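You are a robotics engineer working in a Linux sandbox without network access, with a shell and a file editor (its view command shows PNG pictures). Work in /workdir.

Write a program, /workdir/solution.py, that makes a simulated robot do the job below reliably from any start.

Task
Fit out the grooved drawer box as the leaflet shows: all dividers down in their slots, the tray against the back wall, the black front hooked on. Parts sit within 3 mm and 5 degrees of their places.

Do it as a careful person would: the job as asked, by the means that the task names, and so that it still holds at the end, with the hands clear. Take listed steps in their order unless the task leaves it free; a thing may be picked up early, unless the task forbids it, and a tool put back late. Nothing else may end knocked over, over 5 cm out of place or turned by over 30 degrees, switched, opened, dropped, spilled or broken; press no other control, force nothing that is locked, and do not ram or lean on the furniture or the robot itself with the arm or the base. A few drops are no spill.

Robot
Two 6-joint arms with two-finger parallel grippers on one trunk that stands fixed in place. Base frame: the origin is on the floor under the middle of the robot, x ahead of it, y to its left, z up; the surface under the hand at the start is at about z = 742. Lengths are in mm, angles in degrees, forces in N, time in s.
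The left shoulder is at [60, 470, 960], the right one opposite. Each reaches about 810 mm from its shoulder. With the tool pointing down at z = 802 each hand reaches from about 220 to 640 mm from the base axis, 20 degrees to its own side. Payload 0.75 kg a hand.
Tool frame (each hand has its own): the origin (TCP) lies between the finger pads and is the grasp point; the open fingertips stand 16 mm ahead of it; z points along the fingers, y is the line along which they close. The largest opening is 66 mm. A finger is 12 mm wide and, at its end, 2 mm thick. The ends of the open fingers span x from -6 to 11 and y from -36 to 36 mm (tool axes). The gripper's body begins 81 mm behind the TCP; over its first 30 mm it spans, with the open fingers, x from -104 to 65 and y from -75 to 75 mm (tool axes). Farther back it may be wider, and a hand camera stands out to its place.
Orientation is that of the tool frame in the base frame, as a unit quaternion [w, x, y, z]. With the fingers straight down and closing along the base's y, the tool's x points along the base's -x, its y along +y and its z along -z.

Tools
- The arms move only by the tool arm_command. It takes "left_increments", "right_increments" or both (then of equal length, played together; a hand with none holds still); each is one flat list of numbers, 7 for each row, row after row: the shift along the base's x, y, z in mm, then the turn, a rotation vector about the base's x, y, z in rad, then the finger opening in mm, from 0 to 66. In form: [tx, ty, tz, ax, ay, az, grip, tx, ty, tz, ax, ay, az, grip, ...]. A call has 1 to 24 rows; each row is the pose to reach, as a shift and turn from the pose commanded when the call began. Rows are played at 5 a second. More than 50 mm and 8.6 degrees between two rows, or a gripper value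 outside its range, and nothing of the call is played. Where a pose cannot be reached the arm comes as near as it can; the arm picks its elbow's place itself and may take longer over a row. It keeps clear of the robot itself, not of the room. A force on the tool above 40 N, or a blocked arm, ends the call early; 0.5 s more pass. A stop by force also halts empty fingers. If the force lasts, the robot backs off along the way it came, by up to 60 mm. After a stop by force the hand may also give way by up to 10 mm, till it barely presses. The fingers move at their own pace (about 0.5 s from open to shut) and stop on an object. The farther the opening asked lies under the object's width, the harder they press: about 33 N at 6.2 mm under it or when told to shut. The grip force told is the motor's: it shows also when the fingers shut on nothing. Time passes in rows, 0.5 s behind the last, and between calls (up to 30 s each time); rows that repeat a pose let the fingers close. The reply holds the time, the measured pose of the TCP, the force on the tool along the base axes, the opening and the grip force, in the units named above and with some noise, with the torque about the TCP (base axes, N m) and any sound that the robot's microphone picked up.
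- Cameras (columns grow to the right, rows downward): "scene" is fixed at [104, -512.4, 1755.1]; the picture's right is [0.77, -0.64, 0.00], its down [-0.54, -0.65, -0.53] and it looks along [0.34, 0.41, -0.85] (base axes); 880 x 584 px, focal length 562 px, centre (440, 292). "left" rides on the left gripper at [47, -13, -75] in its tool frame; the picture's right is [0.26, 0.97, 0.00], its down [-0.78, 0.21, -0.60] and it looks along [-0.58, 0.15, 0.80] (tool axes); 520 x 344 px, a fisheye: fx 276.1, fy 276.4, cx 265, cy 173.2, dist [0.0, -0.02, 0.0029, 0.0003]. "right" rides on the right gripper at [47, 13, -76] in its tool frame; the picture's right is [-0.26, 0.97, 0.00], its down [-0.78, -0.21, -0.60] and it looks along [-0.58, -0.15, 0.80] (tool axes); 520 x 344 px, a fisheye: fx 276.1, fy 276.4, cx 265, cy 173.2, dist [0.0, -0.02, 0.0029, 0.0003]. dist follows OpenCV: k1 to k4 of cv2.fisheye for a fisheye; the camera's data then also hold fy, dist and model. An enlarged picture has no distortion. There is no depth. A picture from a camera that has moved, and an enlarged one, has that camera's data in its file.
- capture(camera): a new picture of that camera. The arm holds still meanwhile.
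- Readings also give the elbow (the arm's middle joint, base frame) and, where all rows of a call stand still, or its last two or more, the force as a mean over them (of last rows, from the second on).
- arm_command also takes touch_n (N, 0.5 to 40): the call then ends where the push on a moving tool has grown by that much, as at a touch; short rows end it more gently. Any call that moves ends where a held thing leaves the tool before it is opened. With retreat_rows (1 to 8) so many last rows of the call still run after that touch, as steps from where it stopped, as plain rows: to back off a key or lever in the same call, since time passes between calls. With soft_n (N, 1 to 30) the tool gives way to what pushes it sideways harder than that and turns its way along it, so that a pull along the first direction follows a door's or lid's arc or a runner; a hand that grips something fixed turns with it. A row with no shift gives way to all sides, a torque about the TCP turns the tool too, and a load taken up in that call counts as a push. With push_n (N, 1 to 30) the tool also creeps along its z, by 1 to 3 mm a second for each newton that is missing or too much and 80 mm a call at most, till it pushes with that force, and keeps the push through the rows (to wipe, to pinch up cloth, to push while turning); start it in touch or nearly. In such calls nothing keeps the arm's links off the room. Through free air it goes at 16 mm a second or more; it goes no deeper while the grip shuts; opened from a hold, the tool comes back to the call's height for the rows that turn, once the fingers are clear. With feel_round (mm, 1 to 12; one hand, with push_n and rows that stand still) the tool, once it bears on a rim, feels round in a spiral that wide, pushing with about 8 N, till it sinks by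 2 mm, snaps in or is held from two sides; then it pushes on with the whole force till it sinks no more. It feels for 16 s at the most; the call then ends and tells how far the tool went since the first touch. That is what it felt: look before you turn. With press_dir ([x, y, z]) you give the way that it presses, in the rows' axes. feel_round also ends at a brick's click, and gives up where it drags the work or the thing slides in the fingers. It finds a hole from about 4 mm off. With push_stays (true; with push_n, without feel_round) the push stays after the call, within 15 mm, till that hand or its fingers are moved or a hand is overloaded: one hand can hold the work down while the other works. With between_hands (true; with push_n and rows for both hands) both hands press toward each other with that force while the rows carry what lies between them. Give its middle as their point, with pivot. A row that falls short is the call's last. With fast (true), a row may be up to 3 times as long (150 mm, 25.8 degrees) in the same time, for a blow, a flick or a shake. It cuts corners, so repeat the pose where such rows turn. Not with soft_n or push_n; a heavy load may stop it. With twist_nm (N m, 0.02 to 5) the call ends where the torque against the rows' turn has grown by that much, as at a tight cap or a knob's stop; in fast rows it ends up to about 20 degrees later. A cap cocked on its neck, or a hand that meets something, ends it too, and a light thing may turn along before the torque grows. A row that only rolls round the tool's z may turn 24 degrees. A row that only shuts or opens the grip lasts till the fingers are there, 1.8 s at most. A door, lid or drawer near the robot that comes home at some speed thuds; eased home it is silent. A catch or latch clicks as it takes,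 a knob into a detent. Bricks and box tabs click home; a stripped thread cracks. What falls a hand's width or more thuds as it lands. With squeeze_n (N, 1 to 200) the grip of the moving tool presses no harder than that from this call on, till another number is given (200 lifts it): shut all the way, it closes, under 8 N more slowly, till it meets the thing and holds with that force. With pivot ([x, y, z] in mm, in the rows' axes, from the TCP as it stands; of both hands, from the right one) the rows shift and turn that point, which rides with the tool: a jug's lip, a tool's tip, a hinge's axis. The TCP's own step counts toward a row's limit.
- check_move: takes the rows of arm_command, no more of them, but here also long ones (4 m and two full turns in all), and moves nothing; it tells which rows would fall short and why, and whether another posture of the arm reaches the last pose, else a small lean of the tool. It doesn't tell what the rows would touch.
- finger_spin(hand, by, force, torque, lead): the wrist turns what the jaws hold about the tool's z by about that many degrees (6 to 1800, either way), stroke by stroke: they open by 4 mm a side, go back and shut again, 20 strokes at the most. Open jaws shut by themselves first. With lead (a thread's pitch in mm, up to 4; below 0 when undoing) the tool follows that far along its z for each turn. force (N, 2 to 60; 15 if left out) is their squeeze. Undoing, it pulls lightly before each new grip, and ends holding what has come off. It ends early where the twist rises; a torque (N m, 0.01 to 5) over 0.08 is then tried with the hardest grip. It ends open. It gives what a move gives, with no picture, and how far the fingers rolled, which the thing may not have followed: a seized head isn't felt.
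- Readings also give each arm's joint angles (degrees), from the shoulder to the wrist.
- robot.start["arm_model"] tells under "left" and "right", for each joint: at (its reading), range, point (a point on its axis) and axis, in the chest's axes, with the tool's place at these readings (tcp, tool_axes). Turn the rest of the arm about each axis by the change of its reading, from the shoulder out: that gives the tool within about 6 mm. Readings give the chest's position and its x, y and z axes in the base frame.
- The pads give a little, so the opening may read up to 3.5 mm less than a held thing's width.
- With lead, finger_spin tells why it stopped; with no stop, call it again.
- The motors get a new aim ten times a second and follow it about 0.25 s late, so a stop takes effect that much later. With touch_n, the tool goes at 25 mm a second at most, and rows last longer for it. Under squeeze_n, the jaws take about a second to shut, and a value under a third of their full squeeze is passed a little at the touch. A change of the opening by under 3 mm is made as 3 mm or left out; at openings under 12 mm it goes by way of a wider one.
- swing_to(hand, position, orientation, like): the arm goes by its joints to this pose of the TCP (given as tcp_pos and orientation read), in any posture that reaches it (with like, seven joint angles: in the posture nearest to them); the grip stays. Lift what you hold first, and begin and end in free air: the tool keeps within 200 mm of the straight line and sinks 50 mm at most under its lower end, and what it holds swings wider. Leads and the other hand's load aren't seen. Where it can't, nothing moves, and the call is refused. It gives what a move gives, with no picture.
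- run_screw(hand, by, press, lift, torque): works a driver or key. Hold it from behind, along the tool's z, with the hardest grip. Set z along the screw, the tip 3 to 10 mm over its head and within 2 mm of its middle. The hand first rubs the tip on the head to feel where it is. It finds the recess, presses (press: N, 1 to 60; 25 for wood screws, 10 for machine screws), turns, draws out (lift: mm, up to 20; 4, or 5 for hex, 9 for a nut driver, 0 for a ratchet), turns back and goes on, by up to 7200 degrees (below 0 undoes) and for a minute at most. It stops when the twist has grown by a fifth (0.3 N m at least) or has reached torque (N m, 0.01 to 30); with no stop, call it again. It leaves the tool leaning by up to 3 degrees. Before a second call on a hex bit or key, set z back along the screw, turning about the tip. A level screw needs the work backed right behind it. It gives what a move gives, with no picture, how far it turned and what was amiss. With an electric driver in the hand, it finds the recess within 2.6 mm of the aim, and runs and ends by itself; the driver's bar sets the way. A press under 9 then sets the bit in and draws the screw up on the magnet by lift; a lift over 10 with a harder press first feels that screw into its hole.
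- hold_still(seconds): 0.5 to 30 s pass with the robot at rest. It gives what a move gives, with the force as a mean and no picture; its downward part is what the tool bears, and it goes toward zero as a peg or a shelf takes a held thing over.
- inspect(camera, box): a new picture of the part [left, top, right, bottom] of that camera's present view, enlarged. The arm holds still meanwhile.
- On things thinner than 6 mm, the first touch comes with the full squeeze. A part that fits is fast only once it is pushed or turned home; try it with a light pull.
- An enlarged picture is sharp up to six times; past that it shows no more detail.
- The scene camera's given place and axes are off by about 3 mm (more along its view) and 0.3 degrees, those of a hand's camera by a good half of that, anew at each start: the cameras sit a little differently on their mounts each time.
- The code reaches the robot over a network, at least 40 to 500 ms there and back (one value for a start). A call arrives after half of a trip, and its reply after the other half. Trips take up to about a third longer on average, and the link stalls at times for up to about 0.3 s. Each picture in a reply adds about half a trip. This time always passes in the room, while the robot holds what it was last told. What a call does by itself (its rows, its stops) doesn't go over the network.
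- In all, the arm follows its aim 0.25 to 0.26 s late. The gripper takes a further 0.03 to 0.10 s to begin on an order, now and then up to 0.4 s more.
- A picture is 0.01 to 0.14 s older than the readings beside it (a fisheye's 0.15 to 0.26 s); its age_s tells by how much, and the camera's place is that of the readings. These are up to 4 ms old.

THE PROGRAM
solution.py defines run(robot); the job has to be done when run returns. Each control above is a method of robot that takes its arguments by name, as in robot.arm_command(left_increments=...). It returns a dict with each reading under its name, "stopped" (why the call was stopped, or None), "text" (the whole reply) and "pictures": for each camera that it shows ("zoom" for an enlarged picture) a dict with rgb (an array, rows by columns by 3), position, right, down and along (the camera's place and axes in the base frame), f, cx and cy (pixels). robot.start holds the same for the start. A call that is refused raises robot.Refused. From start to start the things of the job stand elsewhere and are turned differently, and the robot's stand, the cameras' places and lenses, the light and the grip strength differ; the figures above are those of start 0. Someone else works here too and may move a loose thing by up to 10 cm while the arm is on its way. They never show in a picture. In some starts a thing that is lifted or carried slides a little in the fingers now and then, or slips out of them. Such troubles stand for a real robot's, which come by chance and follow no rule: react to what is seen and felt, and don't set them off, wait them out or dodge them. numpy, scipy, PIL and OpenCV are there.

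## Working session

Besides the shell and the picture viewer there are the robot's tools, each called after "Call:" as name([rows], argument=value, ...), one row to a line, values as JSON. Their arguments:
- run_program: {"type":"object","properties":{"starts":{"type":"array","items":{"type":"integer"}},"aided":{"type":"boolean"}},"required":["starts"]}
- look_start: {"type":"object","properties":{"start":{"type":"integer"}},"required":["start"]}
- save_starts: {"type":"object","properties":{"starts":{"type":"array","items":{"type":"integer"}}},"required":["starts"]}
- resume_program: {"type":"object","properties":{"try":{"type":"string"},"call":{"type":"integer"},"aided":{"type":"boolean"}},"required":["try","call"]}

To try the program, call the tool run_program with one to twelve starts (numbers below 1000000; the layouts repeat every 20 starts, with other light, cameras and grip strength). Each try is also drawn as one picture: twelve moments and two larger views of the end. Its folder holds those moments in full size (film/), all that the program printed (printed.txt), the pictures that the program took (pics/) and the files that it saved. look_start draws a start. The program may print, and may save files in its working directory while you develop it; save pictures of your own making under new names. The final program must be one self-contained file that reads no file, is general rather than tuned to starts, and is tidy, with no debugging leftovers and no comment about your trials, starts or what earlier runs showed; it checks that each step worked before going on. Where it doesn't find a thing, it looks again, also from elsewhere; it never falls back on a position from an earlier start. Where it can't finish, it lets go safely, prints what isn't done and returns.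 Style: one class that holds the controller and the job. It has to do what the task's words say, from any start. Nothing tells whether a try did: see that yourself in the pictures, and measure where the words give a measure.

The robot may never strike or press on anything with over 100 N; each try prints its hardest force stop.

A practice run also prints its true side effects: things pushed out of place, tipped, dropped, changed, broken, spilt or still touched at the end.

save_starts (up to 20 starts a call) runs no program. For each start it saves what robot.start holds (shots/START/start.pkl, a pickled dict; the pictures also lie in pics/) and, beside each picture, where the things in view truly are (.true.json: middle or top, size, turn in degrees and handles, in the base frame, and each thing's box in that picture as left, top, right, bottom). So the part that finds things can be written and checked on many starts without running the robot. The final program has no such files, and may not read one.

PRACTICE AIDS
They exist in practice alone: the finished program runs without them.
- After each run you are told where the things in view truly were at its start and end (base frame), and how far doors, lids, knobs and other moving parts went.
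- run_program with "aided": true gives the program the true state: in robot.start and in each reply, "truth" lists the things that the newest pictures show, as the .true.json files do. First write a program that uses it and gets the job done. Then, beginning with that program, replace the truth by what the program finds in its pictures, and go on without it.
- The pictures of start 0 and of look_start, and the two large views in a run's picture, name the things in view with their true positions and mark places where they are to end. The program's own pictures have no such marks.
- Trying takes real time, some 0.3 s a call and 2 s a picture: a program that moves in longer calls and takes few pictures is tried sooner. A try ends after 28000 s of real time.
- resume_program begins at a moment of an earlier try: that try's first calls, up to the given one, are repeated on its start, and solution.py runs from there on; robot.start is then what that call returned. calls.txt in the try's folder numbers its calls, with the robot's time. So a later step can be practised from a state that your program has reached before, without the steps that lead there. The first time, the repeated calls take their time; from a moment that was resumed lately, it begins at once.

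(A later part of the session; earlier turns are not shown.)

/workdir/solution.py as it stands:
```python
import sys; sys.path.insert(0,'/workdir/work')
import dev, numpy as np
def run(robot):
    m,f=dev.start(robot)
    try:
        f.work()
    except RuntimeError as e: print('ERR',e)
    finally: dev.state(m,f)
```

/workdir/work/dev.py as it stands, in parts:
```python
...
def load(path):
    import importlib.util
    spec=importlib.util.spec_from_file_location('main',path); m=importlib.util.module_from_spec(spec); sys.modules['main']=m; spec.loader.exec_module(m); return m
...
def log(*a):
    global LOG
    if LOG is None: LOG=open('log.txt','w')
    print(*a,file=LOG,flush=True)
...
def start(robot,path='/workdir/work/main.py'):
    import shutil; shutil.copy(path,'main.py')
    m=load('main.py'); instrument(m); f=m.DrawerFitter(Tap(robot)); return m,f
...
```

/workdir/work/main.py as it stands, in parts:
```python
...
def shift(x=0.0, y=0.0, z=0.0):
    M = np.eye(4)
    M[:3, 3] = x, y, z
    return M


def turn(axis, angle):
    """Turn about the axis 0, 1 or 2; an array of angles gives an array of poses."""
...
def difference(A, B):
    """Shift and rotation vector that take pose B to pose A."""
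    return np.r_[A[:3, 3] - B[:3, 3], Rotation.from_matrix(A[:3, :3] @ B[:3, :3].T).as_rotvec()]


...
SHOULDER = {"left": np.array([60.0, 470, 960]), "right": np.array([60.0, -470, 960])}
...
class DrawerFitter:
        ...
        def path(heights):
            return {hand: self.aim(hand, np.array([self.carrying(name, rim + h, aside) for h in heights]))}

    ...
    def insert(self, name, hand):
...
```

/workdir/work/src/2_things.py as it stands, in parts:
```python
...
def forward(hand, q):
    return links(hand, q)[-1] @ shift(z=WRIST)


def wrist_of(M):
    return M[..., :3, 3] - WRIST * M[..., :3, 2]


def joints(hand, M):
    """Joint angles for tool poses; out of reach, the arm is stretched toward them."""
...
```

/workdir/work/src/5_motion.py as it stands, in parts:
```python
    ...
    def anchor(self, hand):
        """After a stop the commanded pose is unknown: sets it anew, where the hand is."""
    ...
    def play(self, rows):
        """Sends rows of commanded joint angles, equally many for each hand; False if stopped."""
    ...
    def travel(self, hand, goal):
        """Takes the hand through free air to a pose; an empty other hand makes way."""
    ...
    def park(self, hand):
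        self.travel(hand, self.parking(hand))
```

```bash
cd /workdir/runs; grep "insert\|STOP\|pick\|drag\|lack" 016_start20/log.txt | cut -c1-150; awk '/pick front/{f=1} f{print}' 016_start20/log.txt | grep -v "#" | cut -c1-190 | head -70
```

```text
[19 t34] drag 9 to [396.  39.] -100
   drag -> None 1.6s
[49 t134] pick long divider 1
   pick -> left 0.7s
[60 t162] insert long divider 1 left
      route lack 8 rows 50 0.4s
      route lack 3 rows 31 0.4s
   insert -> True 7.8s
[110 t241] pick long divider 2
   pick -> left 1.0s
[121 t268] insert long divider 2 left
   insert -> True 18.0s
[236 t443] pick cross divider 1
   pick -> left 1.5s
[250 t476] insert cross divider 1 left
   insert -> True 9.5s
[302 t558] pick cross divider 2
   pick -> left 1.3s
[314 t588] insert cross divider 2 left
   insert -> True 14.2s
[376 t686] pick short divider 1
   pick -> left 1.0s
[388 t716] insert short divider 1 left
   insert -> True 6.3s
[428 t790] pick short divider 2
   pick -> left 1.0s
[439 t818] insert short divider 2 left
   insert -> True 6.5s
[477 t895] drag 21 to [412. -94.] -0
   drag -> None 2.9s
[507 t964] pick tray
   pick -> right 0.9s
[518 t989] insert tray right
      route lack 3 rows 51 0.7s
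   insert -> True 9.0s
[564 t1067] pick tray divider 1
   pick -> right 1.1s
[578 t1101] insert tray divider 1 right
   insert -> True 10.9s
[654 t1248] pick tray divider 2
   pick -> right 1.1s
[669 t1288] insert tray divider 2 right
   insert -> True 5.2s
[702 t1345] pick front
   pick -> right 0.8s
[712 t1367] insert front right
      route lack 13 rows 38 0.6s
   insert -> True 6.4s
[702 t1345] pick front
[703 t1348] travel right [ 509. -291.  951.]
      side front 9.4
    [709] settle True [-0.7 -0.4  1.9] [-0.   -0.12 -0.02] F[-8.4, -3.0, -1.9]
    [710] settle True [-0.7  0.   0.6] [ 0.11 -0.01  0.02] F[-5.7, -2.3, -1.0]
    [711] jaws right 18.8 30.0N
   pick -> right 0.8s
[712 t1367] insert front right
[712 t1367] travel right [219. -89. 902.]
      route lack 13 rows 38 0.6s
[714 t1378] watch left front False
[714 t1378] travel left [ 430.   52. 1001.]
      side front 16.9
      side front 17.3
    [723] ends front [  0.6 -16.8  44.2] [  0.6 -15.3  43.9] roll -1.0 grip [ 0.  -0.  94.4] p0.1 r0.9 y-0.0 F[0.0, 0.3, -3.6]
      side front 18.6
    [728] ends front [ 1.8 -1.2 24. ] [ 1.8 -1.4 26.1] roll -0.3 grip [-0.  -0.  94.5] p0.1 r1.0 y-0.0 F[-0.9, -0.8, -5.2]
      [729] run-up [-0.2 -0.2 21.6] [-0.2 -0.4 21.1]
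      [730] read [-0.1 -0.2 10. ] [-0.1 -0.4  9.4]
      side front 19.0
    [734] ends front [-0.3 -1.4  9.9] [-0.3 -1.8  8.8] roll -0.3 grip [ 0.   0.1 94.9] p0.2 r1.3 y0.0 F[0.7, 3.6, -3.3]
      [735] read [-0.1 -1.3 -2.3] [-0.1 -1.7 -2.7]
      side front 19.3
    [739] ends front [-0.  -1.4 -2.4] [-0.  -1.9 -1.7] roll -0.2 grip [ 0.3  0.1 94.7] p-0.1 r1.4 y0.1 F[0.4, 0.7, -4.9]
      [741] read [-0.  -1.4 -2.4] [-0.  -1.9 -1.7]
      side front 21.3
    [745] ends front [-0.3 -1.6 -2.5] [-0.3 -1.7 -2.3] roll -0.3 grip [ -0.7   0.2 168.4] p-0.6 r1.7 y0.2 F[0.9, -0.6, -0.7]
   insert -> True 6.4s
  box: [414.8 -92.  742. ] yaw -1.0 tilt 0.1 in None side 29
  divider rack: [513.6 342.6 739.6] yaw -0.7 tilt 0.1 in None side 0
  long divider 1: [ 415.1 -128.8  750. ] yaw -1.0 tilt 0.2 in box side 0
  long divider 2: [415.7 -54.7 750. ] yaw -1.0 tilt 0.1 in box side 0
  cross divider 1: [511.2 -93.7 750. ] yaw 89.0 tilt 0.1 in box side 0
  cross divider 2: [446.9 -92.  749.8] yaw 88.8 tilt 0.3 in box side 0
  short divider 1: [ 382.9 -131.3  750.8] yaw -90.8 tilt 0.3 in box side 12
  short divider 2: [319.7 -49.2 749.8] yaw 89.0 tilt 0.1 in box side 27
  front holder: [ 509.2 -291.   740.1] yaw 172.3 tilt 0.0 in None side 0
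  front: [232.1 -88.6 744.5] yaw -91.0 tilt 0.3 in box side 21
  tray: [519.6 -92.6 791.7] yaw -91.0 tilt 0.1 in box side -0
  small holder: [ 354.8 -430.5  739.9] yaw -6.9 tilt 0.1 in None side 0
  tray divider 1: [520.7 -57.  796.1] yaw -1.1 tilt 0.3 in tray side -0
  tray divider 2: [ 518.6 -127.9  795.7] yaw -1.0 tilt 0.3 in tray side 0
  left offsets [-1.25  0.25  0.15  4.16 -0.71  1.05] sag [ 0.01  1.09  0.55 -0.04 -0.02 -0.05] fric [0.18 0.76 0.3  0.27 0.15 0.13]
  right offsets [ 0.09 -0.01 -0.19 -0.02  0.41 -0.54] sag [ 0.01  1.29  0.4  -0.    0.06  0.12] fric [0.21 0.76 0.4  0.35 0.31 0.26]
  mat 360.0 leaflet [717.  34. 805.] [100.   255.83  65.  ]
```

```bash
cd /workdir; ls; ls shots/0 shots/0/pics 2>/dev/null | head -20; python3 -c "
import json,glob
for f in glob.glob('shots/0/pics/*scene.true.json')[:1]:
    d=json.load(open(f))
    for t in (d if isinstance(d,list) else d.values()): print(t)
"; ls runs/016_start20; cat runs/016_start20/printed.txt | head -20
```

```text
pics
runs
shots
solution.py
start0
work
shots/0:
pics
start.pkl

shots/0/pics:
000_left.json
000_left.png
000_left.true.json
000_right.json
000_right.png
000_right.true.json
000_scene.json
000_scene.png
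000_scene.true.json
0.0
[{'name': 'grooved drawer box', 'centre': [495.0, -35.0, 784.0], 'size': [344.0, 244.0, 85.0], 'yaw': -90.0, 'tilt': 0, 'foot_top_z': [742.0, 827.0], 'box': [388, 203, 541, 398]}, {'name': 'long divider', 'centre': [513.0, 236.0, 769.0], 'size': [328.0, 6.0, 42.0], 'yaw': -1.0, 'tilt': 0, 'foot_top_z': [748.0, 790.0], 'box': [302, 176, 423, 259]}, {'name': 'cross divider', 'centre': [514.0, 320.0, 769.0], 'size': [228.0, 6.0, 42.0], 'yaw': -1.0, 'tilt': 0, 'foot_top_z': [748.0, 790.0], 'box': [301, 166, 386, 225]}, {'name': 'short divider', 'centre': [515.0, 404.0, 769.0], 'size': [147.0, 6.0, 42.0], 'yaw': -1.0, 'tilt': 0, 'foot_top_z': [748.0, 790.0], 'box': [297, 154, 352, 195]}, {'name': 'long divider', 'centre': [514.0, 278.0, 769.0], 'size': [328.0, 6.0, 42.0], 'yaw': -1.0, 'tilt': 0, 'foot_top_z': [748.0, 790.0], 'box': [292, 166, 412, 247]}, {'name': 'cross divider', 'centre': [515.0, 362.0, 769.0], 'size': [228.0, 6.0, 42.0], 'yaw': -1.0, 'tilt': 0, 'foot_top_z': [748.0, 790.0], 'box': [291, 156, 375, 214]}, {'name': 'short divider', 'centre': [516.0, 446.0, 769.0], 'size': [147.0, 6.0, 42.0], 'yaw': -1.0, 'tilt': 0, 'foot_top_z': [748.0, 790.0], 'box': [287, 145, 342, 186]}, {'name': 'top tray', 'centre': [563.0, -414.0, 755.0], 'size': [110.0, 217.0, 30.0], 'yaw': -92.0, 'tilt': 0, 'foot_top_z': [740.0, 770.0], 'box': [531, 357, 659, 477]}, {'name': 'tray divider', 'centre': [358.0, -409.0, 761.0], 'size': [101.0, 6.0, 26.0], 'yaw': -7.0, 'tilt': 0, 'foot_top_z': [748.0, 774.0], 'box': [489, 465, 539, 504]}, {'name': 'tray divider', 'centre': [353.0, -453.0, 761.0], 'size': [101.0, 6.0, 26.0], 'yaw': -7.0, 'tilt': 0, 'foot_top_z': [748.0, 774.0], 'box': [505, 487, 556, 527]}, {'name': 'hook-on drawer front', 'centre': [510.0, -291.0, 805.0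], 'size': [53.0, 270.0, 115.0], 'yaw': -98.0, 'tilt': 0, 'foot_top_z': [748.0, 863.0], 'box': [467, 320, 598, 426]}, {'name': 'front holder', 'centre': [510.0, -292.0, 754.0], 'size': [60.0, 260.0, 28.0], 'yaw': -98.0, 'tilt': 0, 'foot_top_z': [740.0, 768.0], 'box': [463, 354, 590, 435]}, {'name': 'small holder', 'centre': [356.0, -431.0, 747.0], 'size': [84.0, 68.0, 15.0], 'yaw': -97.0, 'tilt': 0, 'foot_top_z': [740.0, 755.0], 'box': [491, 466, 552, 531]}]
__pycache__
calls.pkl
calls.txt
film
film.png
fits
log.txt
main.py
pics
printed.txt
solution.py
```

View /workdir/start0/pics/000_scene.png

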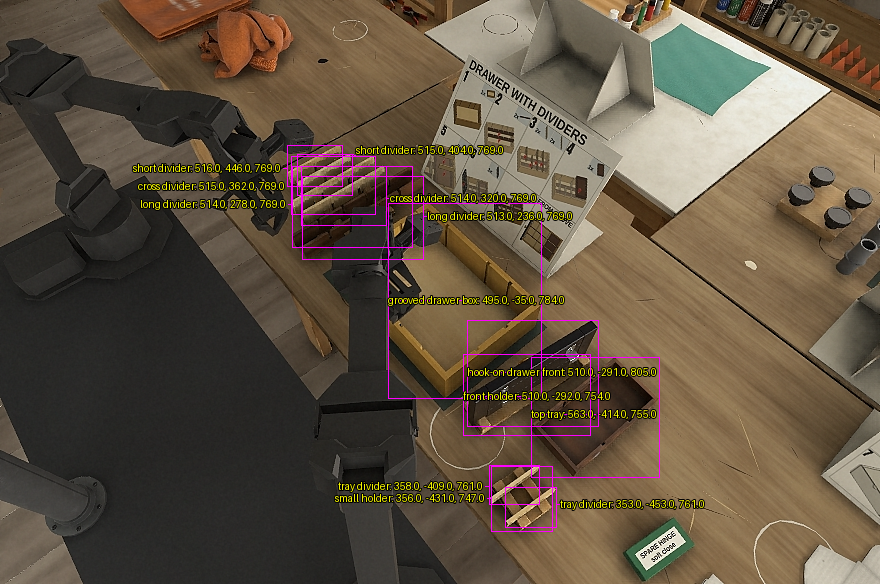

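```bash
cd /workdir/runs/016_start20; ls film; python3 -c "
from PIL import Image
im=Image.open('film.png'); print(im.size)
"; cat printed.txt; tail -3 calls.txt
```

```text
00_0s.png
01_49s.png
02_88s.png
03_148s.png
04_231s.png
05_321s.png
06_496s.png
07_657s.png
08_818s.png
09_1011s.png
10_1187s.png
11_1427s.png
(1280, 1000)
743 1425.1 s inspect
744 1425.7 s inspect
745 1427.3 s hold_still
```

View /workdir/runs/016_start20/film.png

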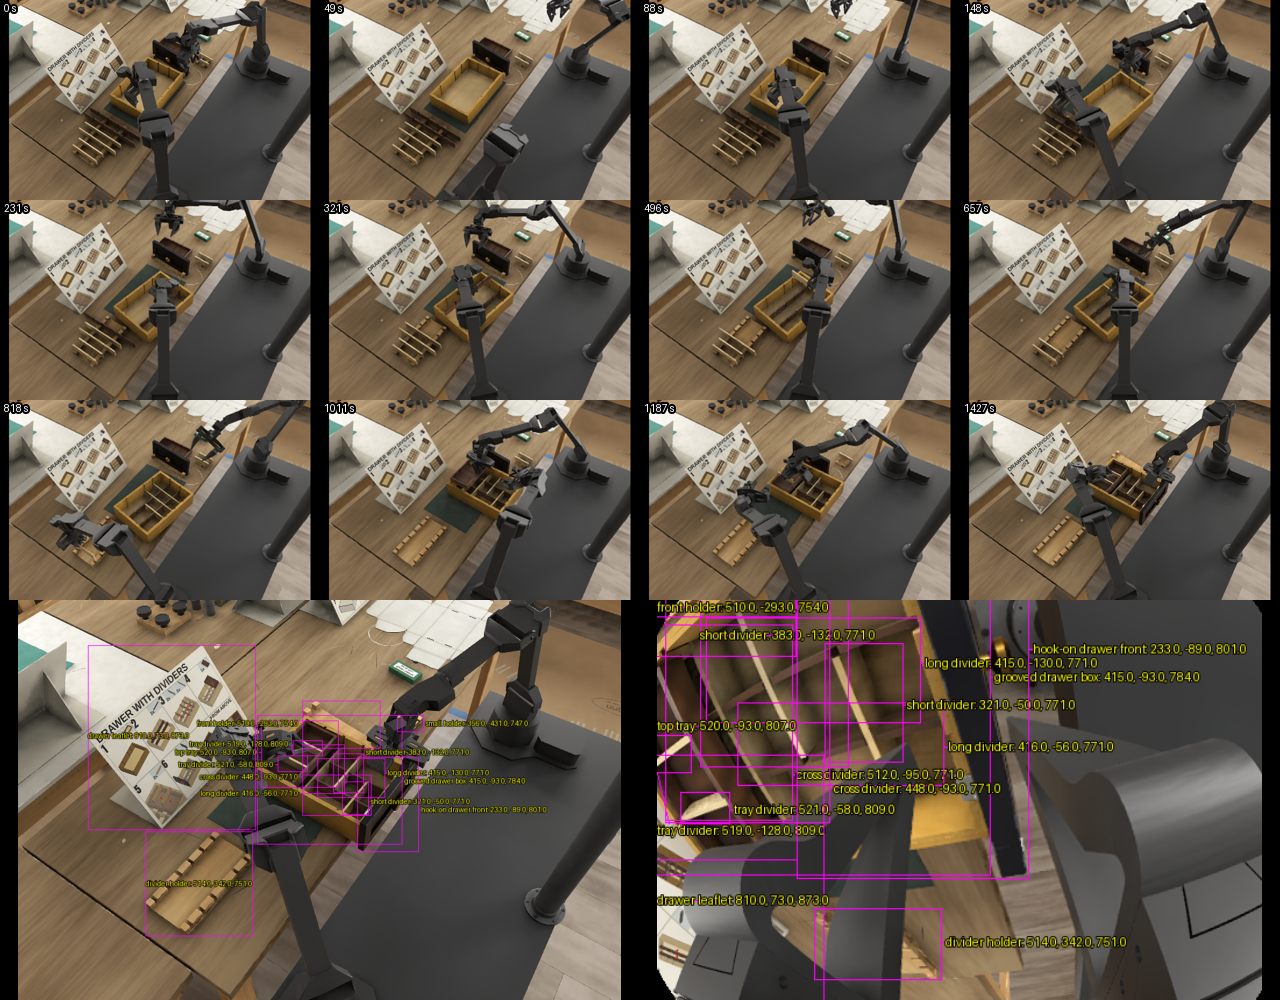

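```bash
cd /workdir/runs; awk '/insert long divider 2/{f=1} f{print} /insert ->/{if(f) exit}' 016_start20/log.txt | grep -v "#\|travel" | sed 's/long divider 2//; s/grip.*p/p/' | cut -c1-150
```

```text
[121 t268] insert  left
[124 t281] watch right  False
    [131] ends  [  0.1  -1.7 105.6] [  0.1  -3.  103.1] roll -0.2 p10.3 r-0.1 y-0.2 F[0.6, -1.2, -1.0]
    [136] ends  [-1.  -0.3 84.2] [-1.  -0.5 82.4] roll -0.3 p10.4 r-0.1 y-0.2 F[-3.3, 3.2, -2.2]
      [137] run-up [ 0.7  0.9 81. ] [ 0.7 -0.3 81.4]
      [138] run-up [-0.5  0.4 78.2] [-0.5 -0.5 77.6]
      [139] run-up [ 0.1 -0.7 80.8] [ 0.1  1.3 80.8]
      [140] run-up [-0.9 -0.7 79.3] [-0.9 -0.7 78. ]
      [141] run-up [-1.6 -1.3 76.4] [-1.6 -0.6 75. ]
      [142] run-up [-1.4 -1.6 81. ] [-1.4 -2.5 79.3]
      [143] run-up [ 0.2  1.1 82. ] [ 0.2  1.5 81.9]
      [144] run-up [-0.4 -0.3 80.1] [-0.4 -0.2 79.6]
      [145] read [ 1.3  0.6 72.3] [ 1.3  0.9 73.7]
    [149] ends  [ 1.1  0.5 72. ] [ 1.1  0.7 73.5] roll 0.3 p10.3 r-0.1 y-0.2 F[6.3, -5.4, 1.8]
      [150] read [ 0.5  0.5 61.5] [ 0.5  1.1 64. ]
    [154] ends  [ 1.8  0.4 54.5] [ 1.3  0.8 71.2] roll 0.3 p7.6 r-0.0 y-0.2 F[-3.7, 3.1, 0.3]
      [155] read [-0.6 -0.2 73.8] [-0.6 -0.1 74.8]
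    [159] ends  [-1.  -0.3 74.1] [-1.  -0.2 74.9] roll 0.4 p7.6 r-0.2 y-0.2 F[0.3, -0.5, -1.4]
[159 t332] watch right  True
    [166] ends  [-1.  -0.3 74.3] [-1.  -0.3 75.1] roll 0.4 p7.6 r-0.2 y-0.2 F[0.7, -0.9, -1.0]
      [167] read [-2.6 -1.8 81.3] [-2.6 -1.4 79.5]
    [171] ends  [-2.3 -1.6 81.5] [-2.3 -1.2 80. ] roll 0.1 p7.6 r-0.2 y-0.2 F[3.7, -3.9, -2.1]
      [172] run-up [-0.6 -1.2 81.6] [-0.6 -0.6 81.1]
      [173] run-up [-0.4 -0.3 81.6] [-0.4 -1.5 81.1]
      [174] run-up [ 0.1  0.5 82.1] [ 0.1  2.2 82.9]
      [175] run-up [ 0.7  1.1 82.9] [ 0.7  2.5 83.1]
      [176] run-up [-0.7 -0.7 79.2] [-0.7 -2.1 78.3]
      [177] run-up [-0.4 -1.1 77.8] [-0.4  0.7 77.8]
      [178] read [-0.5 -0.3 74.3] [-0.5 -0.1 73.8]
    [182] ends  [-0.2  0.3 74.3] [-0.2  0.7 75. ] roll 0.1 p7.5 r-0.1 y-0.1 F[-2.4, 2.4, 0.5]
[182 t370] watch right  True
    [190] ends  [ 0.1  0.5 73.4] [ 0.1  0.6 74.4] roll 0.2 p7.4 r-0.1 y-0.2 F[-1.5, 0.6, 0.4]
      [191] read [-0.8 -0.7 80.6] [-0.8 -0.2 79.9]
    [195] ends  [-0.8 -0.6 80.1] [-0.8  0.3 80. ] roll -0.2 p7.3 r-0.2 y-0.1 F[7.3, -6.6, -2.2]
      [196] run-up [-0.1 -0.2 81.9] [-0.1 -1.  80.7]
      [197] run-up [-0.  -0.3 82.7] [-0.   0.4 82.5]
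      [198] read [ 0.2  0.6 71.7] [ 0.2  0.1 72.9]
    [202] ends  [ 0.2  0.5 72.7] [ 0.2 -0.1 73. ] roll 0.2 p7.5 r-0.2 y-0.1 F[-0.9, 0.7, 0.3]
      [203] read [ 0.2 -0.4 61.3] [ 0.2 -0.8 61.8]
    [207] ends  [-0.1 -0.2 61. ] [-0.1 -0.1 62.2] roll -0.1 p7.4 r-0.1 y-0.1 F[-10.5, 9.1, -1.2]
      [208] read [-0.6  0.9 49.3] [-0.6  0.9 49.1]
    [212] ends  [-0.6  0.5 49.3] [-0.6  0.7 49. ] roll 0.2 p7.4 r-0.1 y-0.0 F[-1.6, 1.3, -0.9]
      [213] read [ 0.9  0.3 36.8] [ 0.9  0.3 38.5]
    [217] ends  [ 1.1  0.5 36.6] [ 1.1  0.4 38.2] roll 0.2 p7.5 r-0.0 y-0.2 F[6.5, -7.2, 1.3]
      [218] read [-1.  -0.5 23.8] [-1.  -0.8 24.2]
    [222] ends  [-0.7 -0.4 23.2] [-0.7 -0.3 25. ] roll -0.2 p7.3 r-0.0 y-0.1 F[-8.2, 7.9, -1.3]
      [223] read [ 0.1  0.7 10.7] [ 0.1 -0.7 11.6]
    [226] ends  [ 0.1  0.5 11.1] [ 0.1  0.3 11.6] roll 0.2 p7.2 r0.0 y-0.1 F[-3.2, 2.7, -0.8]
      [227] read [0.2 0.9 0.1] [0.2 0.3 1.3]
    [230] ends  [0.3 0.6 0.4] [0.3 0.6 0.8] roll 0.2 p7.4 r-0.1 y0.0 F[1.8, -1.2, -0.7]
      [232] read [0.3 0.6 0.4] [0.3 0.6 0.8]
    [236] ends  [ 0.3  0.7 -0.1] [0.3 0.6 0. ] roll 0.2 p7.2 r-0.3 y-0.1 F[9.0, -9.9, -0.9]
   insert -> True 18.0s
```

```bash
cd /workdir/runs; for p in "cross divider 2" "tray divider 1"; do awk "/insert $p/{f=1} f{print} /insert ->/{if(f) exit}" 016_start20/log.txt | grep -v "#\|travel" | sed "s/$p//; s/grip.*p/p/" | cut -c1-150; done
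```

```text
[314 t588] insert  left
[316 t599] watch right  False
    [322] ends  [ -1.9   1.3 103.5] [ -1.9   0.8 102.9] roll 0.2 p9.9 r-0.1 y-0.2 F[2.4, -3.5, -0.2]
    [327] ends  [-0.9  0.6 85.9] [-0.9  1.  85. ] roll 0.1 p9.9 r-0.2 y-0.2 F[-2.9, 3.3, -2.3]
[327 t612] watch right  True
    [335] ends  [-0.7  0.3 86.6] [-0.7  0.6 85.9] roll 0.2 p9.9 r-0.2 y-0.3 F[-0.8, 1.4, 0.1]
      [336] run-up [-0.5  0.  80.4] [-0.5  0.1 79.7]
      [337] run-up [-0.9  0.1 80. ] [-0.9 -0.4 79.3]
      [338] run-up [-1.4  0.7 79.9] [-1.4 -0.3 79.1]
      [339] run-up [-0.9 -0.6 81.3] [-0.9 -0.  80.1]
      [340] run-up [-0.  -0.2 80.2] [-0.  -0.4 80.9]
      [341] read [ 0.2 -0.  70.4] [ 0.2 -0.6 70.6]
    [345] ends  [ 0.2  0.5 70.2] [ 0.2 -0.5 70.7] roll -0.0 p9.8 r-0.3 y-0.4 F[0.0, -1.7, -0.4]
      [346] read [ 0.5 -0.4 55.9] [ 0.5 -0.1 56.4]
    [350] ends  [ 0.4  0.  55.8] [ 0.4 -0.  56.3] roll -0.1 p9.8 r-0.3 y-0.4 F[2.1, -3.8, -0.8]
      [351] read [ 0.6 -0.1 41. ] [ 0.6  0.2 41.4]
    [355] ends  [ 0.2  0.  40.8] [ 0.2  0.3 41.2] roll -0.2 p9.8 r-0.4 y-0.4 F[5.6, -7.9, 1.4]
      [356] read [-1.2  0.7 26.4] [-1.2  0.6 25.7]
    [360] ends  [-1.   0.5 26.6] [-1.   0.5 26. ] roll 0.0 p9.8 r-0.4 y-0.4 F[-1.0, 1.5, -0.1]
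      [361] read [-0.5  0.7 11.1] [-0.5  0.9 10.7]
    [365] ends  [ 0.1  0.  11.7] [ 0.1 -0.5 11. ] roll -0.0 p10.1 r-0.5 y-0.4 F[5.0, -7.3, -1.6]
      [366] read [0.9 0.3 1.6] [ 0.9 -0.6  1.3]
    [370] ends  [0.8 0.1 0. ] [ 0.8 -0.6  0.8] roll -0.4 p9.8 r-0.3 y-0.3 F[4.1, -5.8, 2.0]
      [372] read [0.8 0.1 0. ] [ 0.8 -0.6  0.8]
    [376] ends  [ 0.6  0.2 -0.4] [ 0.6 -0.6  0.1] roll -0.3 p9.7 r-0.2 y-0.6 F[9.5, -13.2, -1.6]
   insert -> True 14.2s
[578 t1101] insert  right
[582 t1120] watch left  False
    [592] ends  [-1.1  0.  55.8] [-1.1 -0.5 54.8] roll -0.1 p20.5 r0.1 y0.2 F[0.2, 0.5, -0.3]
    [596] ends  [ 0.2 -0.3 34.5] [ 0.2 -0.3 34.2] roll -0.2 p20.5 r0.1 y0.3 F[-1.9, -2.9, -1.6]
      [597] run-up [-1.3 -1.8 27.1] [-1.3 -2.  26.4]
      [598] run-up [-0.  -0.4 26.8] [-0.  -0.9 26.8]
      [599] run-up [-0.6 -0.4 27.1] [-0.6 -0.1 26.8]
      [600] run-up [ 0.8 -0.4 31.7] [ 0.8 -0.1 31.7]
      [601] run-up [-0.2 -1.  27.7] [-0.2 -1.1 27.6]
      [602] read [ 1.9  0.7 23.7] [ 1.9  0.5 24.4]
    [605] ends  [ 1.8  0.4 23.8] [ 1.8  0.4 24.5] roll 0.3 p20.4 r0.2 y0.2 F[-3.4, -3.1, 1.2]
[605 t1171] watch left  True
    [612] ends  [ 1.8  0.4 23.7] [ 1.8  0.2 24.4] roll 0.3 p20.4 r0.2 y0.2 F[-1.9, -2.0, 0.7]
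      [613] read [ 2.   0.4 29.1] [ 2.   0.2 29.6]
    [616] ends  [ 1.4  0.  29.2] [ 1.4 -0.4 29.4] roll 0.1 p20.4 r0.1 y0.2 F[3.4, 2.2, -2.3]
      [617] run-up [-0.8  0.4 27.8] [-0.8  0.6 27.7]
      [618] run-up [ 0.3  1.2 33.9] [ 0.3  0.8 34.1]
      [619] run-up [-0.3  1.5 32.2] [-0.3  1.3 32.3]
      [620] run-up [ 0.2  0.3 31.1] [ 0.2  0.7 31.3]
      [621] read [ 0.5  0.1 22.6] [ 0.5 -0.1 22.8]
    [624] ends  [ 1.   0.3 22. ] [ 0.9  0.1 24.5] roll 0.1 p19.0 r0.2 y0.3 F[-8.9, -10.7, 1.0]
[624 t1203] watch left  True
    [631] ends  [ 1.6  0.5 22.1] [ 1.5  0.2 24.6] roll 0.2 p19.0 r0.1 y0.2 F[-4.4, -5.0, 1.5]
      [632] read [ 0.6 -0.4 29.2] [ 0.6 -0.4 30.7]
    [635] ends  [ 0.9 -0.4 29.4] [ 0.9 -0.6 31. ] roll -0.4 p19.2 r0.1 y0.3 F[9.5, 10.7, -1.3]
      [636] run-up [ 0.4 -0.2 30.6] [ 0.4 -0.7 30.8]
      [637] read [ 0.  -0.4 20.1] [ 0.  -0.3 20. ]
    [640] ends  [ 0.3 -0.1 20.2] [ 0.3 -0.  20.4] roll 0.1 p19.0 r0.1 y0.2 F[1.0, 1.5, 0.9]
      [641] read [-0.2 -0.5  3.9] [-0.2 -0.7  3.7]
    [644] ends  [-0.5 -0.3  3.9] [-0.5 -0.4  4.1] roll -0.1 p18.8 r0.2 y0.2 F[-3.3, -4.0, -0.8]
      [645] read [0.1 0.3 0.4] [ 0.1  0.2 -0.1]
     tray: hidden
     : hidden
    [649] ends  [0.5 0.5 0.7] [0.5 0.1 0.6] roll 0.0 p18.6 r0.2 y0.2 F[-7.9, -8.8, 0.0]
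      [651] read [0.5 0.5 0.7] [0.5 0.1 0.6]
    [654] ends  [0.5 0.7 0.5] [0.5 0.4 0.2] roll -0.1 p18.0 r-0.1 y0.3 F[13.3, 14.7, -0.3]
   insert -> True 10.9s
```

```bash
cd /workdir/runs; awk '/pick front/{f=1} f{print}' 016_start23/log.txt | grep -v "#\|side" | sed 's/front//; s/grip.*p/p/' | cut -c1-150 | head -60; cat ../work/tape.py
```

```text
[598 t1177] pick 
[599 t1179] travel right [ 466. -279.  949.]
    [607] settle True [ 0.7  0.  -0.6] [-0.08  0.11 -0.05] F[11.2, 3.3, -0.9]
    [608] settle True [ 0.3  0.1 -0.3] [0.03 0.01 0.07] F[5.4, 1.6, -0.7]
    [609] jaws right 18.5 33.1N
   pick -> right 0.6s
[610 t1206] insert  right
[610 t1206] travel right [ 592. -100.  899.]
      route lack 24 rows 39 0.6s
[612 t1216] watch left  False
[612 t1216] travel left [583. 170. 991.]
    [620] ends  [ -3.1 -11.1  35.5] [ -3.2 -12.   31.2] roll 1.1 p30.2 r-0.1 y-0.2 F[-2.9, -2.3, -3.1]
    [625] ends  [-6.5  0.9 13.8] [-6.5  0.   9.2] roll 0.7 p30.0 r-0.1 y-0.3 F[17.4, 8.0, -5.0]
      [626] read [-14.    1.7  21.2] [-14.2   1.3  10.3]
    [630] ends  [-12.4   0.7  19.8] [-12.5   0.1  13.2] roll 0.6 p29.3 r0.6 y-0.0 F[-3.4, -2.6, -7.1]
      [631] read [-18.6   1.   27.2] [-18.9   0.6  16.2]
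    [635] ends  [-18.7   0.3  29.9] [-18.9  -0.9  18.4] roll 0.3 p29.5 r1.3 y0.1 F[-6.1, -4.1, -5.1]
      [636] read [-23.6  -0.1  34. ] [-24.1  -0.8  18. ]
    [640] ends  [-23.1   0.3  34.6] [-23.7  -1.   17.7] roll 0.4 p29.8 r1.4 y0.2 F[9.6, 4.1, -1.8]
      [641] read [-26.2  -0.1  40. ] [-26.9  -1.5  20. ]
    [645] ends  [-25.   -0.1  38.9] [-25.5  -2.   23.7] roll 0.4 p28.8 r1.5 y0.1 F[5.7, 2.6, -2.1]
    [650] ends  [-5.4  0.4 22.7] [-5.5 -0.8 17.5] roll 0.5 p29.0 r1.4 y0.0 F[12.6, 6.4, -2.1]
      [651] read [-11.9   0.2  24.7] [-12.1  -0.1  15.2]
    [655] ends  [-11.7   0.4  24.8] [-11.9  -1.   14.7] roll 0.6 p29.1 r1.6 y0.0 F[-9.6, -5.7, -6.7]
      [656] read [-18.1   0.6  27. ] [-18.6  -0.4  12.1]
    [660] ends  [-17.8   0.4  26.5] [-18.2  -1.   13.1] roll 0.9 p28.9 r1.6 y0.1 F[-3.7, -1.9, -7.3]
      [661] read [-21.9   0.2  33. ] [-22.4  -0.5  16.4]
    [665] ends  [-20.7   0.4  32.1] [-21.   -1.1  19. ] roll 1.1 p28.2 r1.7 y0.2 F[14.2, 6.1, -3.2]
      [666] read [-26.1   0.3  36.3] [-26.7  -1.   19.2]
    [670] ends  [-25.7   0.1  34.4] [-26.3  -0.8  17.4] roll 1.4 p28.2 r1.5 y0.1 F[-3.3, -2.7, -2.5]
      [671] read [-30.1   0.   34.3] [-30.9  -1.   14.2]
    [675] ends  [-29.9   0.2  35.3] [-30.6  -1.2  16.4] roll 1.5 p27.8 r1.6 y0.1 F[-1.0, -1.3, -6.5]
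      [676] read [-36.   -0.1  40.3] [-37.   -1.   16.3]
    [680] ends  [-34.8  -0.   40.1] [-35.7  -1.1  18.3] roll 1.5 p27.5 r1.7 y0.1 F[1.7, -0.6, -4.1]
      [681] run-up [-2.4  0.1 18.1] [-2.4 -0.9 17.1]
      [682] run-up [-4.2  0.6 15.9] [-4.2 -0.3 13. ]
      [683] run-up [-2.8  0.6 17.7] [-2.8 -0.8 16. ]
      [684] run-up [-2.1  0.7 18.9] [-2.1 -0.5 16.8]
      [685] run-up [-2.4  0.5 18.3] [-2.4 -0.1 17.2]
      [686] run-up [-4.8  0.2 16. ] [-4.8 -0.3 12.6]
      [687] run-up [-2.4 -0.9 19.6] [-2.4 -0.7 17.6]
      [688] run-up [-2.5  0.3 17.4] [-2.5 -0.3 16.1]
      [689] run-up [-0.2 -0.9 20.7] [-0.2 -0.9 20.3]
      [690] read [-0.8  0.3  8.4] [-0.8 -0.5  8.8]
    [694] ends  [-0.1  0.3  6.2] [-0.1 -1.3  7.3] roll 0.1 p27.3 r1.8 y-0.1 F[1.8, 0.2, -6.3]
      [695] read [0.6 0.5 3.2] [ 0.6 -1.1  4.4]
    [699] ends  [0.6 0.6 1.9] [ 0.6 -0.7  3.3] roll 0.3 p27.1 r1.4 y-0.2 F[-13.1, -7.4, -5.1]
      [700] read [ 0.7  0.3 -1.2] [ 0.7 -1.  -0.9]
    [704] ends  [ 0.1  0.5 -1.5] [ 0.1 -0.6 -2.1] roll 0.1 p27.3 r1.1 y-0.2 F[20.7, 9.9, -3.2]
      [706] read [ 0.1  0.5 -1.5] [ 0.1 -0.6 -2.1]
    [710] ends  [ 0.1  0.3 -2.2] [ 0.1 -0.2 -2.6] roll 0.3 p27.4 r0.9 y-0.7 F[-7.5, -3.7, -3.6]
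   insert -> True 14.0s
  left offsets [ 0.27 -0.02  0.05 -1.39 -0.14 -1.45] sag [-0.05  1.1   0.48  0.1  -0.11  0.04] fric [0.15 0.95 0.32 0.2  0.09 0.09]
  right offsets [ 1.27  0.4  -0.08 -4.26 -1.39 -1.81] sag [-0.31  1.9   0.64 -0.38 -0.07 -0.06] fric [0.37 0.19 0.11 0.34 0.18 0.05]
  mat 364.0 leaflet [725. -71. 805.] [100.   220.13  65.  ]
import pickle,glob
def rundir(tag): return sorted(glob.glob(f'/workdir/runs/{tag}*'))[0]
def pickles(path):
    out=[]; f=open(path,'rb')
    while True:
        try: out.append(pickle.load(f))
        except Exception: return out
def files(run):
    calls=pickles(run+'/calls.pkl'); ns=[i for i,c in enumerate(calls) if c[0]=='inspect' and isinstance(c[2],dict)]
    fs=sorted(glob.glob(run+'/pics/*_zoom.png'),key=lambda f:int(f.split('/')[-1].split('_')[0]))
    return calls,dict(zip(ns,fs[len(fs)-len(ns):] if len(fs)>len(ns) else fs))

def numbered(run):
    calls,F=files(run); base=calls[0][1].get('base',0)
    return {k+base:v for k,v in F.items()}
```

```bash
cd /workdir/runs; ls; grep -il "dither\|wiggle\|shake" */solution.py ../work/*.py 2>/dev/null; ls ../work
```

```text
002_start2
003_start2
004_start2
005_start3
006_start16
006_start3
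007_start3
008_start16
008_start3
009_start3
010_start3
011_start23
011_start35
012_start20
012_start23
013_start20
013_start23
014_start23
015_start23
016_start20
016_start23
X16.pkl
X3.pkl
__pycache__
a1.py
a2.py
a3.py
a4.py
a5.py
a6.py
a7.py
c1.py
c2.py
cal16.pkl
cal3.pkl
cam.py
crop.py
dev.py
exp.py
fits.py
g1.py
g2.py
g3.py
g4.py
g5.py
kin.py
m0.png
m1.png
m2.png
m3.png
m4.png
main.py
mont.py
o1
o2
plot.py
reach.py
sol_dev.py
src
t1.py
t2.py
t3.py
tape.py
v.png
v16.png
v3.png
vis.py
```

```bash
cd /workdir; cat > solution.py <<'E'
import sys; sys.path.insert(0,'/workdir/work')
import dev, numpy as np
def run(robot):
    m,f=dev.start(robot); log=dev.log; D=m.DEG
    rng=np.random.default_rng(1)
    f.park('right')
    hand='left'; arm=f.arms[hand]
    for pos,tilt in (((430,130,960),0),((560,20,950),20)):
        goal=m.shift(*pos)@m.turn(2,-0.7)@m.turn(1,-tilt*D)@m.turn(2,0.7)@m.DOWN
        f.travel(hand,goal); q0=m.joints(hand,goal)
        log('pose',pos,np.degrees(q0).round(0), np.linalg.norm(m.wrist_of(goal)-m.SHOULDER[hand]))
        def err(q):
            return f'dq {np.degrees(arm.q-q).round(2)} d {m.difference(m.forward(hand,arm.q),m.forward(hand,q))[:3].round(1)} F{f.robot.last[hand+"_ft_force"]} t{f.robot.last["clock"]:.1f}'
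        sign=np.array([1,1,-1,1,1,1])
        for A in 1.3,1.8,2.5:
            for trial in range(4):
                off=rng.choice([-1,1],6)*m.FRICTION*2.0
                f.play({hand:[q0-m.SAG+off]*2})
                amp=[A]*10+list(np.linspace(A,0.5,6))
                ok=f.play({hand:[q0-m.SAG+a*(-1)**k*sign*m.FRICTION for k,a in enumerate(amp)]+[q0-m.SAG]})
                log('A',A,ok,err(q0))
                if not ok: f.anchor(hand)
        for A in 1.3,1.8,2.5:
            for h in -12,-24,-36,0:
                a=arm.command; q1=m.joints(hand,m.shift(z=h)@goal); qa=m.joints(hand,a)+m.SAG
                amp=[A]*12+list(np.linspace(A,0.5,6))
                ok=f.play({hand:[qa+(q1-qa)*min(1,(k+1)/8)-m.SAG+a*(-1)**k*sign*m.FRICTION for k,a in enumerate(amp)]+[q1-m.SAG]})
                log('desc A',A,h,ok,err(q1))
                if not ok: f.anchor(hand)
E
```

```text
(no output)
```

Call:
run_program(starts=[23,20], aided=true)

```text
start 23: the program ran to its end; ended at 263 s after 79 calls; force stops 0; side effects: none; picture: runs/017_start23/film.png
truly, at the start (base frame, mm): grooved drawer box middle [491.0, -2.0, 784.0], turned -173.0 degrees; long divider middle [493.0, 236.0, 769.0], turned 9.0 degrees; cross divider middle [481.0, 320.0, 769.0], turned 9.0 degrees; short divider middle [468.0, 403.0, 769.0], turned 9.0 degrees; long divider middle [487.0, 278.0, 769.0], turned 9.0 degrees; cross divider middle [474.0, 361.0, 769.0], turned 9.0 degrees; short divider middle [462.0, 444.0, 769.0], turned 9.0 degrees; top tray middle [558.0, -384.0, 755.0], turned -93.0 degrees; tray divider middle [354.0, -406.0, 761.0], turned -6.0 degrees; tray divider middle [349.0, -450.0, 761.0], turned -6.0 degrees; hook-on drawer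 front middle [457.0, -274.0, 805.0], turned -90.0 degrees; divider holder middle [477.0, 340.0, 751.0], turned -81.0 degrees; front holder middle [457.0, -275.0, 754.0], turned -90.0 degrees; small holder middle [351.0, -428.0, 747.0], turned -96.0 degrees
truly, at the end (base frame, mm): grooved drawer box middle [491.0, -2.0, 784.0], turned -173.0 degrees; long divider middle [493.0, 236.0, 769.0], turned 9.0 degrees; cross divider middle [481.0, 320.0, 769.0], turned 9.0 degrees; short divider middle [468.0, 403.0, 769.0], turned 9.0 degrees; long divider middle [487.0, 278.0, 769.0], turned 9.0 degrees; cross divider middle [474.0, 361.0, 769.0], turned 9.0 degrees; short divider middle [462.0, 444.0, 769.0], turned 9.0 degrees; top tray middle [558.0, -384.0, 755.0], turned -93.0 degrees; tray divider middle [354.0, -406.0, 761.0], turned -6.0 degrees; tray divider middle [349.0, -450.0, 761.0], turned -6.0 degrees; hook-on drawer front middle [457.0, -274.0, 805.0], turned -90.0 degrees; drawer leaflet middle [818.0, -72.0, 873.0], turned -98.0 degrees; small holder middle [351.0, -428.0, 747.0], turned -96.0 degrees; spare hinge pack middle [470.0, -635.0, 750.0], turned -10.0 degrees; divider holder middle [477.0, 340.0, 751.0], turned -81.0 degrees; front holder middle [457.0, -275.0, 754.0], turned -90.0 degrees
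truly, parts that move: white mailer left inner wall turns from 90 (shut) to 0 (open) degrees: 0 at the start, 0 to 0 on the way, 0 at the end; white mailer left front ear turns from 90 (shut) to 0 (open) degrees: -0 at the start, -0 to -0 on the way, -0 at the end

start 20: the program ran to its end; ended at 270 s after 79 calls; force stops 0; side effects: none; picture: runs/017_start20/film.png
truly, at the start (base frame, mm): grooved drawer box middle [495.0, -35.0, 784.0], turned -90.0 degrees; long divider middle [513.0, 236.0, 769.0], turned -1.0 degrees; cross divider middle [514.0, 320.0, 769.0], turned -1.0 degrees; short divider middle [515.0, 404.0, 769.0], turned -1.0 degrees; long divider middle [514.0, 278.0, 769.0], turned -1.0 degrees; cross divider middle [515.0, 362.0, 769.0], turned -1.0 degrees; short divider middle [516.0, 446.0, 769.0], turned -1.0 degrees; top tray middle [563.0, -414.0, 755.0], turned -92.0 degrees; tray divider middle [358.0, -409.0, 761.0], turned -7.0 degrees; tray divider middle [353.0, -453.0, 761.0], turned -7.0 degrees; hook-on drawer front middle [510.0, -291.0, 805.0], turned -98.0 degrees; divider holder middle [515.0, 341.0, 751.0], turned -91.0 degrees; front holder middle [510.0, -292.0, 754.0], turned -98.0 degrees
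truly, at the end (base frame, mm): grooved drawer box middle [495.0, -35.0, 784.0], turned -90.0 degrees; long divider middle [513.0, 236.0, 769.0], turned -1.0 degrees; cross divider middle [514.0, 320.0, 769.0], turned -1.0 degrees; short divider middle [515.0, 404.0, 769.0], turned -1.0 degrees; long divider middle [514.0, 278.0, 769.0], turned -1.0 degrees; cross divider middle [515.0, 362.0, 769.0], turned -1.0 degrees; short divider middle [516.0, 446.0, 769.0], turned -1.0 degrees; top tray middle [563.0, -414.0, 755.0], turned -92.0 degrees; tray divider middle [358.0, -409.0, 761.0], turned -7.0 degrees; tray divider middle [353.0, -453.0, 761.0], turned -7.0 degrees; hook-on drawer front middle [510.0, -291.0, 805.0], turned -98.0 degrees; drawer leaflet middle [810.0, 73.0, 873.0], turned -88.0 degrees; small holder middle [356.0, -431.0, 747.0], turned -97.0 degrees; spare hinge pack middle [470.0, -635.0, 750.0], turned -10.0 degrees; divider holder middle [515.0, 341.0, 751.0], turned -91.0 degrees; front holder middle [510.0, -292.0, 754.0], turned -98.0 degrees
truly, parts that move: white mailer left inner wall turns from 90 (shut) to 0 (open) degrees: 0 at the start, 0 to 0 on the way, 0 at the end; white mailer left front ear turns from 90 (shut) to 0 (open) degrees: -0 at the start, -0 to -0 on the way, -0 at the end
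```

```bash
cd /workdir/runs; grep -v "^\[" 017_start23/log.txt | sed 's/  */ /g' | cut -c1-130
```

```text
pose (430, 130, 960) [-43. 31. 65. 0. 85. -43.] 540.7587632207175
A 1.3 True dq [-0.03 0.46 -0.06 -0.06 0.17 -0.03] d [-0.6 -0.1 -3.7] F[6.8, -5.5, 0.7] t25.9
A 1.3 True dq [-0.02 0.45 -0.24 0.01 -0.05 -0.02] d [ 0.7 -0.9 -2.7] F[10.4, -8.5, 1.2] t31.2
A 1.3 True dq [-0.04 0.57 -0.24 0.1 0.07 0.06] d [ 0.5 -0.5 -3.8] F[12.3, -11.3, 2.4] t36.5
A 1.3 True dq [-0.03 -0.38 -0.13 0.06 0.1 -0.03] d [ 0.1 -0.1 4. ] F[-5.9, 5.3, -1.5] t41.8
A 1.8 True dq [-0.01 -0.38 0.15 -0.02 -0.25 -0.12] d [ 0.1 -0.3 2.6] F[4.7, -5.7, 1.2] t47.1
A 1.8 True dq [-0.07 -0.22 0.08 -0. 0.14 -0.18] d [-1. 0.1 1.5] F[-1.8, 0.7, -0.3] t52.6
A 1.8 True dq [-0.05 -0.18 0.31 -0.08 -0.2 -0.16] d [-0.9 -0.2 -0. ] F[1.1, -1.0, 0.0] t57.8
A 1.8 True dq [ 0.02 0.03 -0.23 0.07 -0.05 0.02] d [ 1.1 -0.4 0.9] F[6.3, -6.7, 1.7] t63.1
A 2.5 True dq [ 0.02 -0. 0.12 0.01 0.05 -0.09] d [-0.3 0.6 -0.6] F[-4.2, 4.0, -3.4] t68.4
A 2.5 True dq [-0.03 0.12 0.01 0.01 0.03 -0.15] d [-0.3 -0.1 -1.1] F[-1.4, 0.5, -1.8] t73.7
A 2.5 True dq [ 0.01 0.05 0.22 0.08 -0.36 -0.11] d [ 0.5 -0. -1.6] F[10.7, -8.7, 1.5] t79.0
A 2.5 True dq [ 0.01 0.18 0.25 0.08 -0.52 -0.12] d [ 0.8 -0.3 -2.9] F[6.8, -7.5, 1.6] t84.3
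desc A 1.3 -12 True dq [ 0.01 -0.18 0.06 -0.09 -0.11 -0.21] d [-0. -0.3 1.3] F[5.8, -5.4, 1.5] t88.8
desc A 1.3 -24 True dq [-0.03 -0.31 0.03 -0.01 -0.04 -0.25] d [-0.1 -0.3 2.6] F[1.9, -0.6, 1.1] t93.4
desc A 1.3 -36 True dq [-0.03 -0.35 -0.16 -0.02 0.02 -0.14] d [ 0.4 -0.8 3.9] F[-0.8, 0.4, 1.3] t97.9
desc A 1.3 0 True dq [-0.06 0.43 0.08 0.1 0.05 -0.19] d [-0.5 0.2 -4.2] F[-1.4, 1.9, -4.2] t102.5
desc A 1.8 -12 True dq [-0.03 0.14 -0.13 -0. -0.02 -0.03] d [ 0.2 -0.6 -0.6] F[3.0, -2.4, -0.4] t107.2
desc A 1.8 -24 True dq [-0. -0.29 0.21 -0.09 -0.17 0.01] d [-0.4 -0.1 1.4] F[0.8, 1.3, -0.5] t111.7
desc A 1.8 -36 True dq [ 0.01 -0.27 0.14 -0.17 -0.03 -0.07] d [-0.6 -0.1 1.6] F[0.0, -0.5, 0.6] t116.2
desc A 1.8 0 True dq [-0.05 0.26 0.17 0.01 -0.11 -0.17] d [-0.5 -0.1 -3.2] F[8.5, -8.2, 0.9] t120.9
desc A 2.5 -12 True dq [-0.01 0.05 0.14 0.09 -0.12 -0.02] d [ 0. 0.3 -1.2] F[1.1, -0.3, -1.9] t125.5
desc A 2.5 -24 True dq [-0.08 -0.11 0.29 0.07 -0.42 -0.09] d [-0.1 -0.5 -0.5] F[-2.5, 1.4, -2.0] t130.0
desc A 2.5 -36 True dq [ 0.01 0.08 0.02 -0.08 -0.01 -0.09] d [-0.2 -0.1 -0.8] F[5.4, -5.7, -0.7] t134.5
desc A 2.5 0 True dq [ 0. -0.07 0.37 0.08 -0.22 -0.01] d [-0.3 0.7 -1.3] F[-0.7, 1.4, -2.7] t139.1
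pose (560, 20, 950) [-42. 59. 18. 1. 83. -42.] 629.98281200173
A 1.3 True dq [ 0. -0.79 2.26 -0.11 -1.09 0.33] d [-1. 0.4 -4. ] F[8.6, -8.2, 1.9] t149.9
A 1.3 True dq [ 0.02 -0.14 1.61 -0.06 -0.76 0.12] d [-0.7 0.6 -7.7] F[11.8, -11.9, 0.7] t155.2
A 1.3 True dq [-0.1 0.35 0.57 0.06 -0.12 0.01] d [-1.3 -0.1 -7.4] F[11.5, -10.4, 0.3] t160.6
A 1.3 True dq [ 0.03 -0.81 3.06 -0.02 -1.37 -0.11] d [-1.2 1.5 -8.5] F[-5.1, 4.2, -3.5] t166.1
A 1.8 True dq [-0.01 -0.4 1.63 -0.13 -0.75 -0.03] d [-1. 0.2 -4.9] F[10.1, -9.4, 1.5] t171.3
A 1.8 True dq [-0.05 -0.05 1.65 0.02 -0.73 -0.3 ] d [-1.2 0.4 -9. ] F[-3.2, 3.6, -4.1] t176.5
A 1.8 True dq [-0.04 -0.45 2.8 -0.03 -1.32 0.05] d [ -1.6 0.7 -11. ] F[-3.2, 2.7, -4.3] t182.0
A 1.8 True dq [-0.12 0.29 1.8 0.04 -0.86 -0.26] d [ -1.7 -0.1 -13.5] F[16.9, -15.1, -1.3] t187.3
A 2.5 True dq [ 0.03 -0.36 2.4 -0.04 -1.17 0.01] d [-0.8 1. -9.7] F[-3.3, 3.2, -4.3] t192.6
A 2.5 True dq [ 0.01 0.33 1.9 -0.1 -1.11 -0.01] d [ -0.6 0.3 -14.4] F[13.7, -13.4, -1.0] t197.9
A 2.5 True dq [ 0.01 -0.78 1.56 -0.05 -0.71 -0.12] d [-0.6 0.4 -0.1] F[7.8, -6.3, 2.7] t203.1
A 2.5 True dq [-0.08 0.53 0.57 0.03 -0.22 -0.32] d [-1. -0.1 -9.3] F[11.8, -11.2, 0.8] t208.5
desc A 1.3 -12 True dq [-0.08 -0.08 1.3 -0.02 -0.66 -0.09] d [-1.2 -0.3 -6.5] F[9.9, -8.5, 0.9] t213.0
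desc A 1.3 -24 True dq [-0.05 0.37 1.88 -0.01 -0.87 0.05] d [ -1.8 0.9 -15.1] F[14.6, -13.2, -1.8] t217.5
desc A 1.3 -36 True dq [ 0.01 0.09 1.86 -0.04 -0.91 0.11] d [ -1.3 1.1 -11.8] F[-2.7, 2.1, -4.5] t222.0
desc A 1.3 0 True dq [-0. -0.41 1.14 0.02 -0.43 -0.01] d [-0.6 0.6 -2. ] F[7.5, -6.9, 1.6] t226.6
desc A 1.8 -12 True dq [-0.08 0.78 0.13 0.07 -0.12 -0.08] d [-0.7 -0.3 -9.6] F[10.0, -9.6, -1.5] t231.1
desc A 1.8 -24 True dq [ 0.04 -0.54 2.24 0.02 -1.22 0.02] d [-0.3 1. -6.6] F[10.9, -9.4, -0.2] t235.7
desc A 1.8 -36 True dq [-0.07 0.12 0.5 -0.03 -0.24 -0.07] d [-1. -0.3 -4.3] F[8.7, -9.1, 0.9] t240.3
desc A 1.8 0 True dq [-0.07 -0.76 3.88 0.06 -2.16 0.01] d [ -1.3 0.4 -13.3] F[16.8, -15.7, 0.7] t244.8
desc A 2.5 -12 True dq [-0.11 -0.74 2.08 0.16 -0.97 -0.24] d [-1.3 0.2 -3.6] F[10.2, -9.0, 2.5] t249.3
desc A 2.5 -24 True dq [ 0. 0.27 0.44 0.03 -0.07 -0. ] d [-0.6 0.8 -5.8] F[2.6, -2.4, -1.0] t253.9
desc A 2.5 -36 True dq [-0.08 -0.66 2.53 0.06 -1.24 -0.1 ] d [-1.6 0.6 -7.1] F[-4.8, 4.8, -3.3] t258.4
desc A 2.5 0 True dq [-0.08 -0.67 1.65 0.15 -0.61 -0.2 ] d [-1.2 0.6 -2.1] F[-1.2, 1.4, -0.6] t263.0
```

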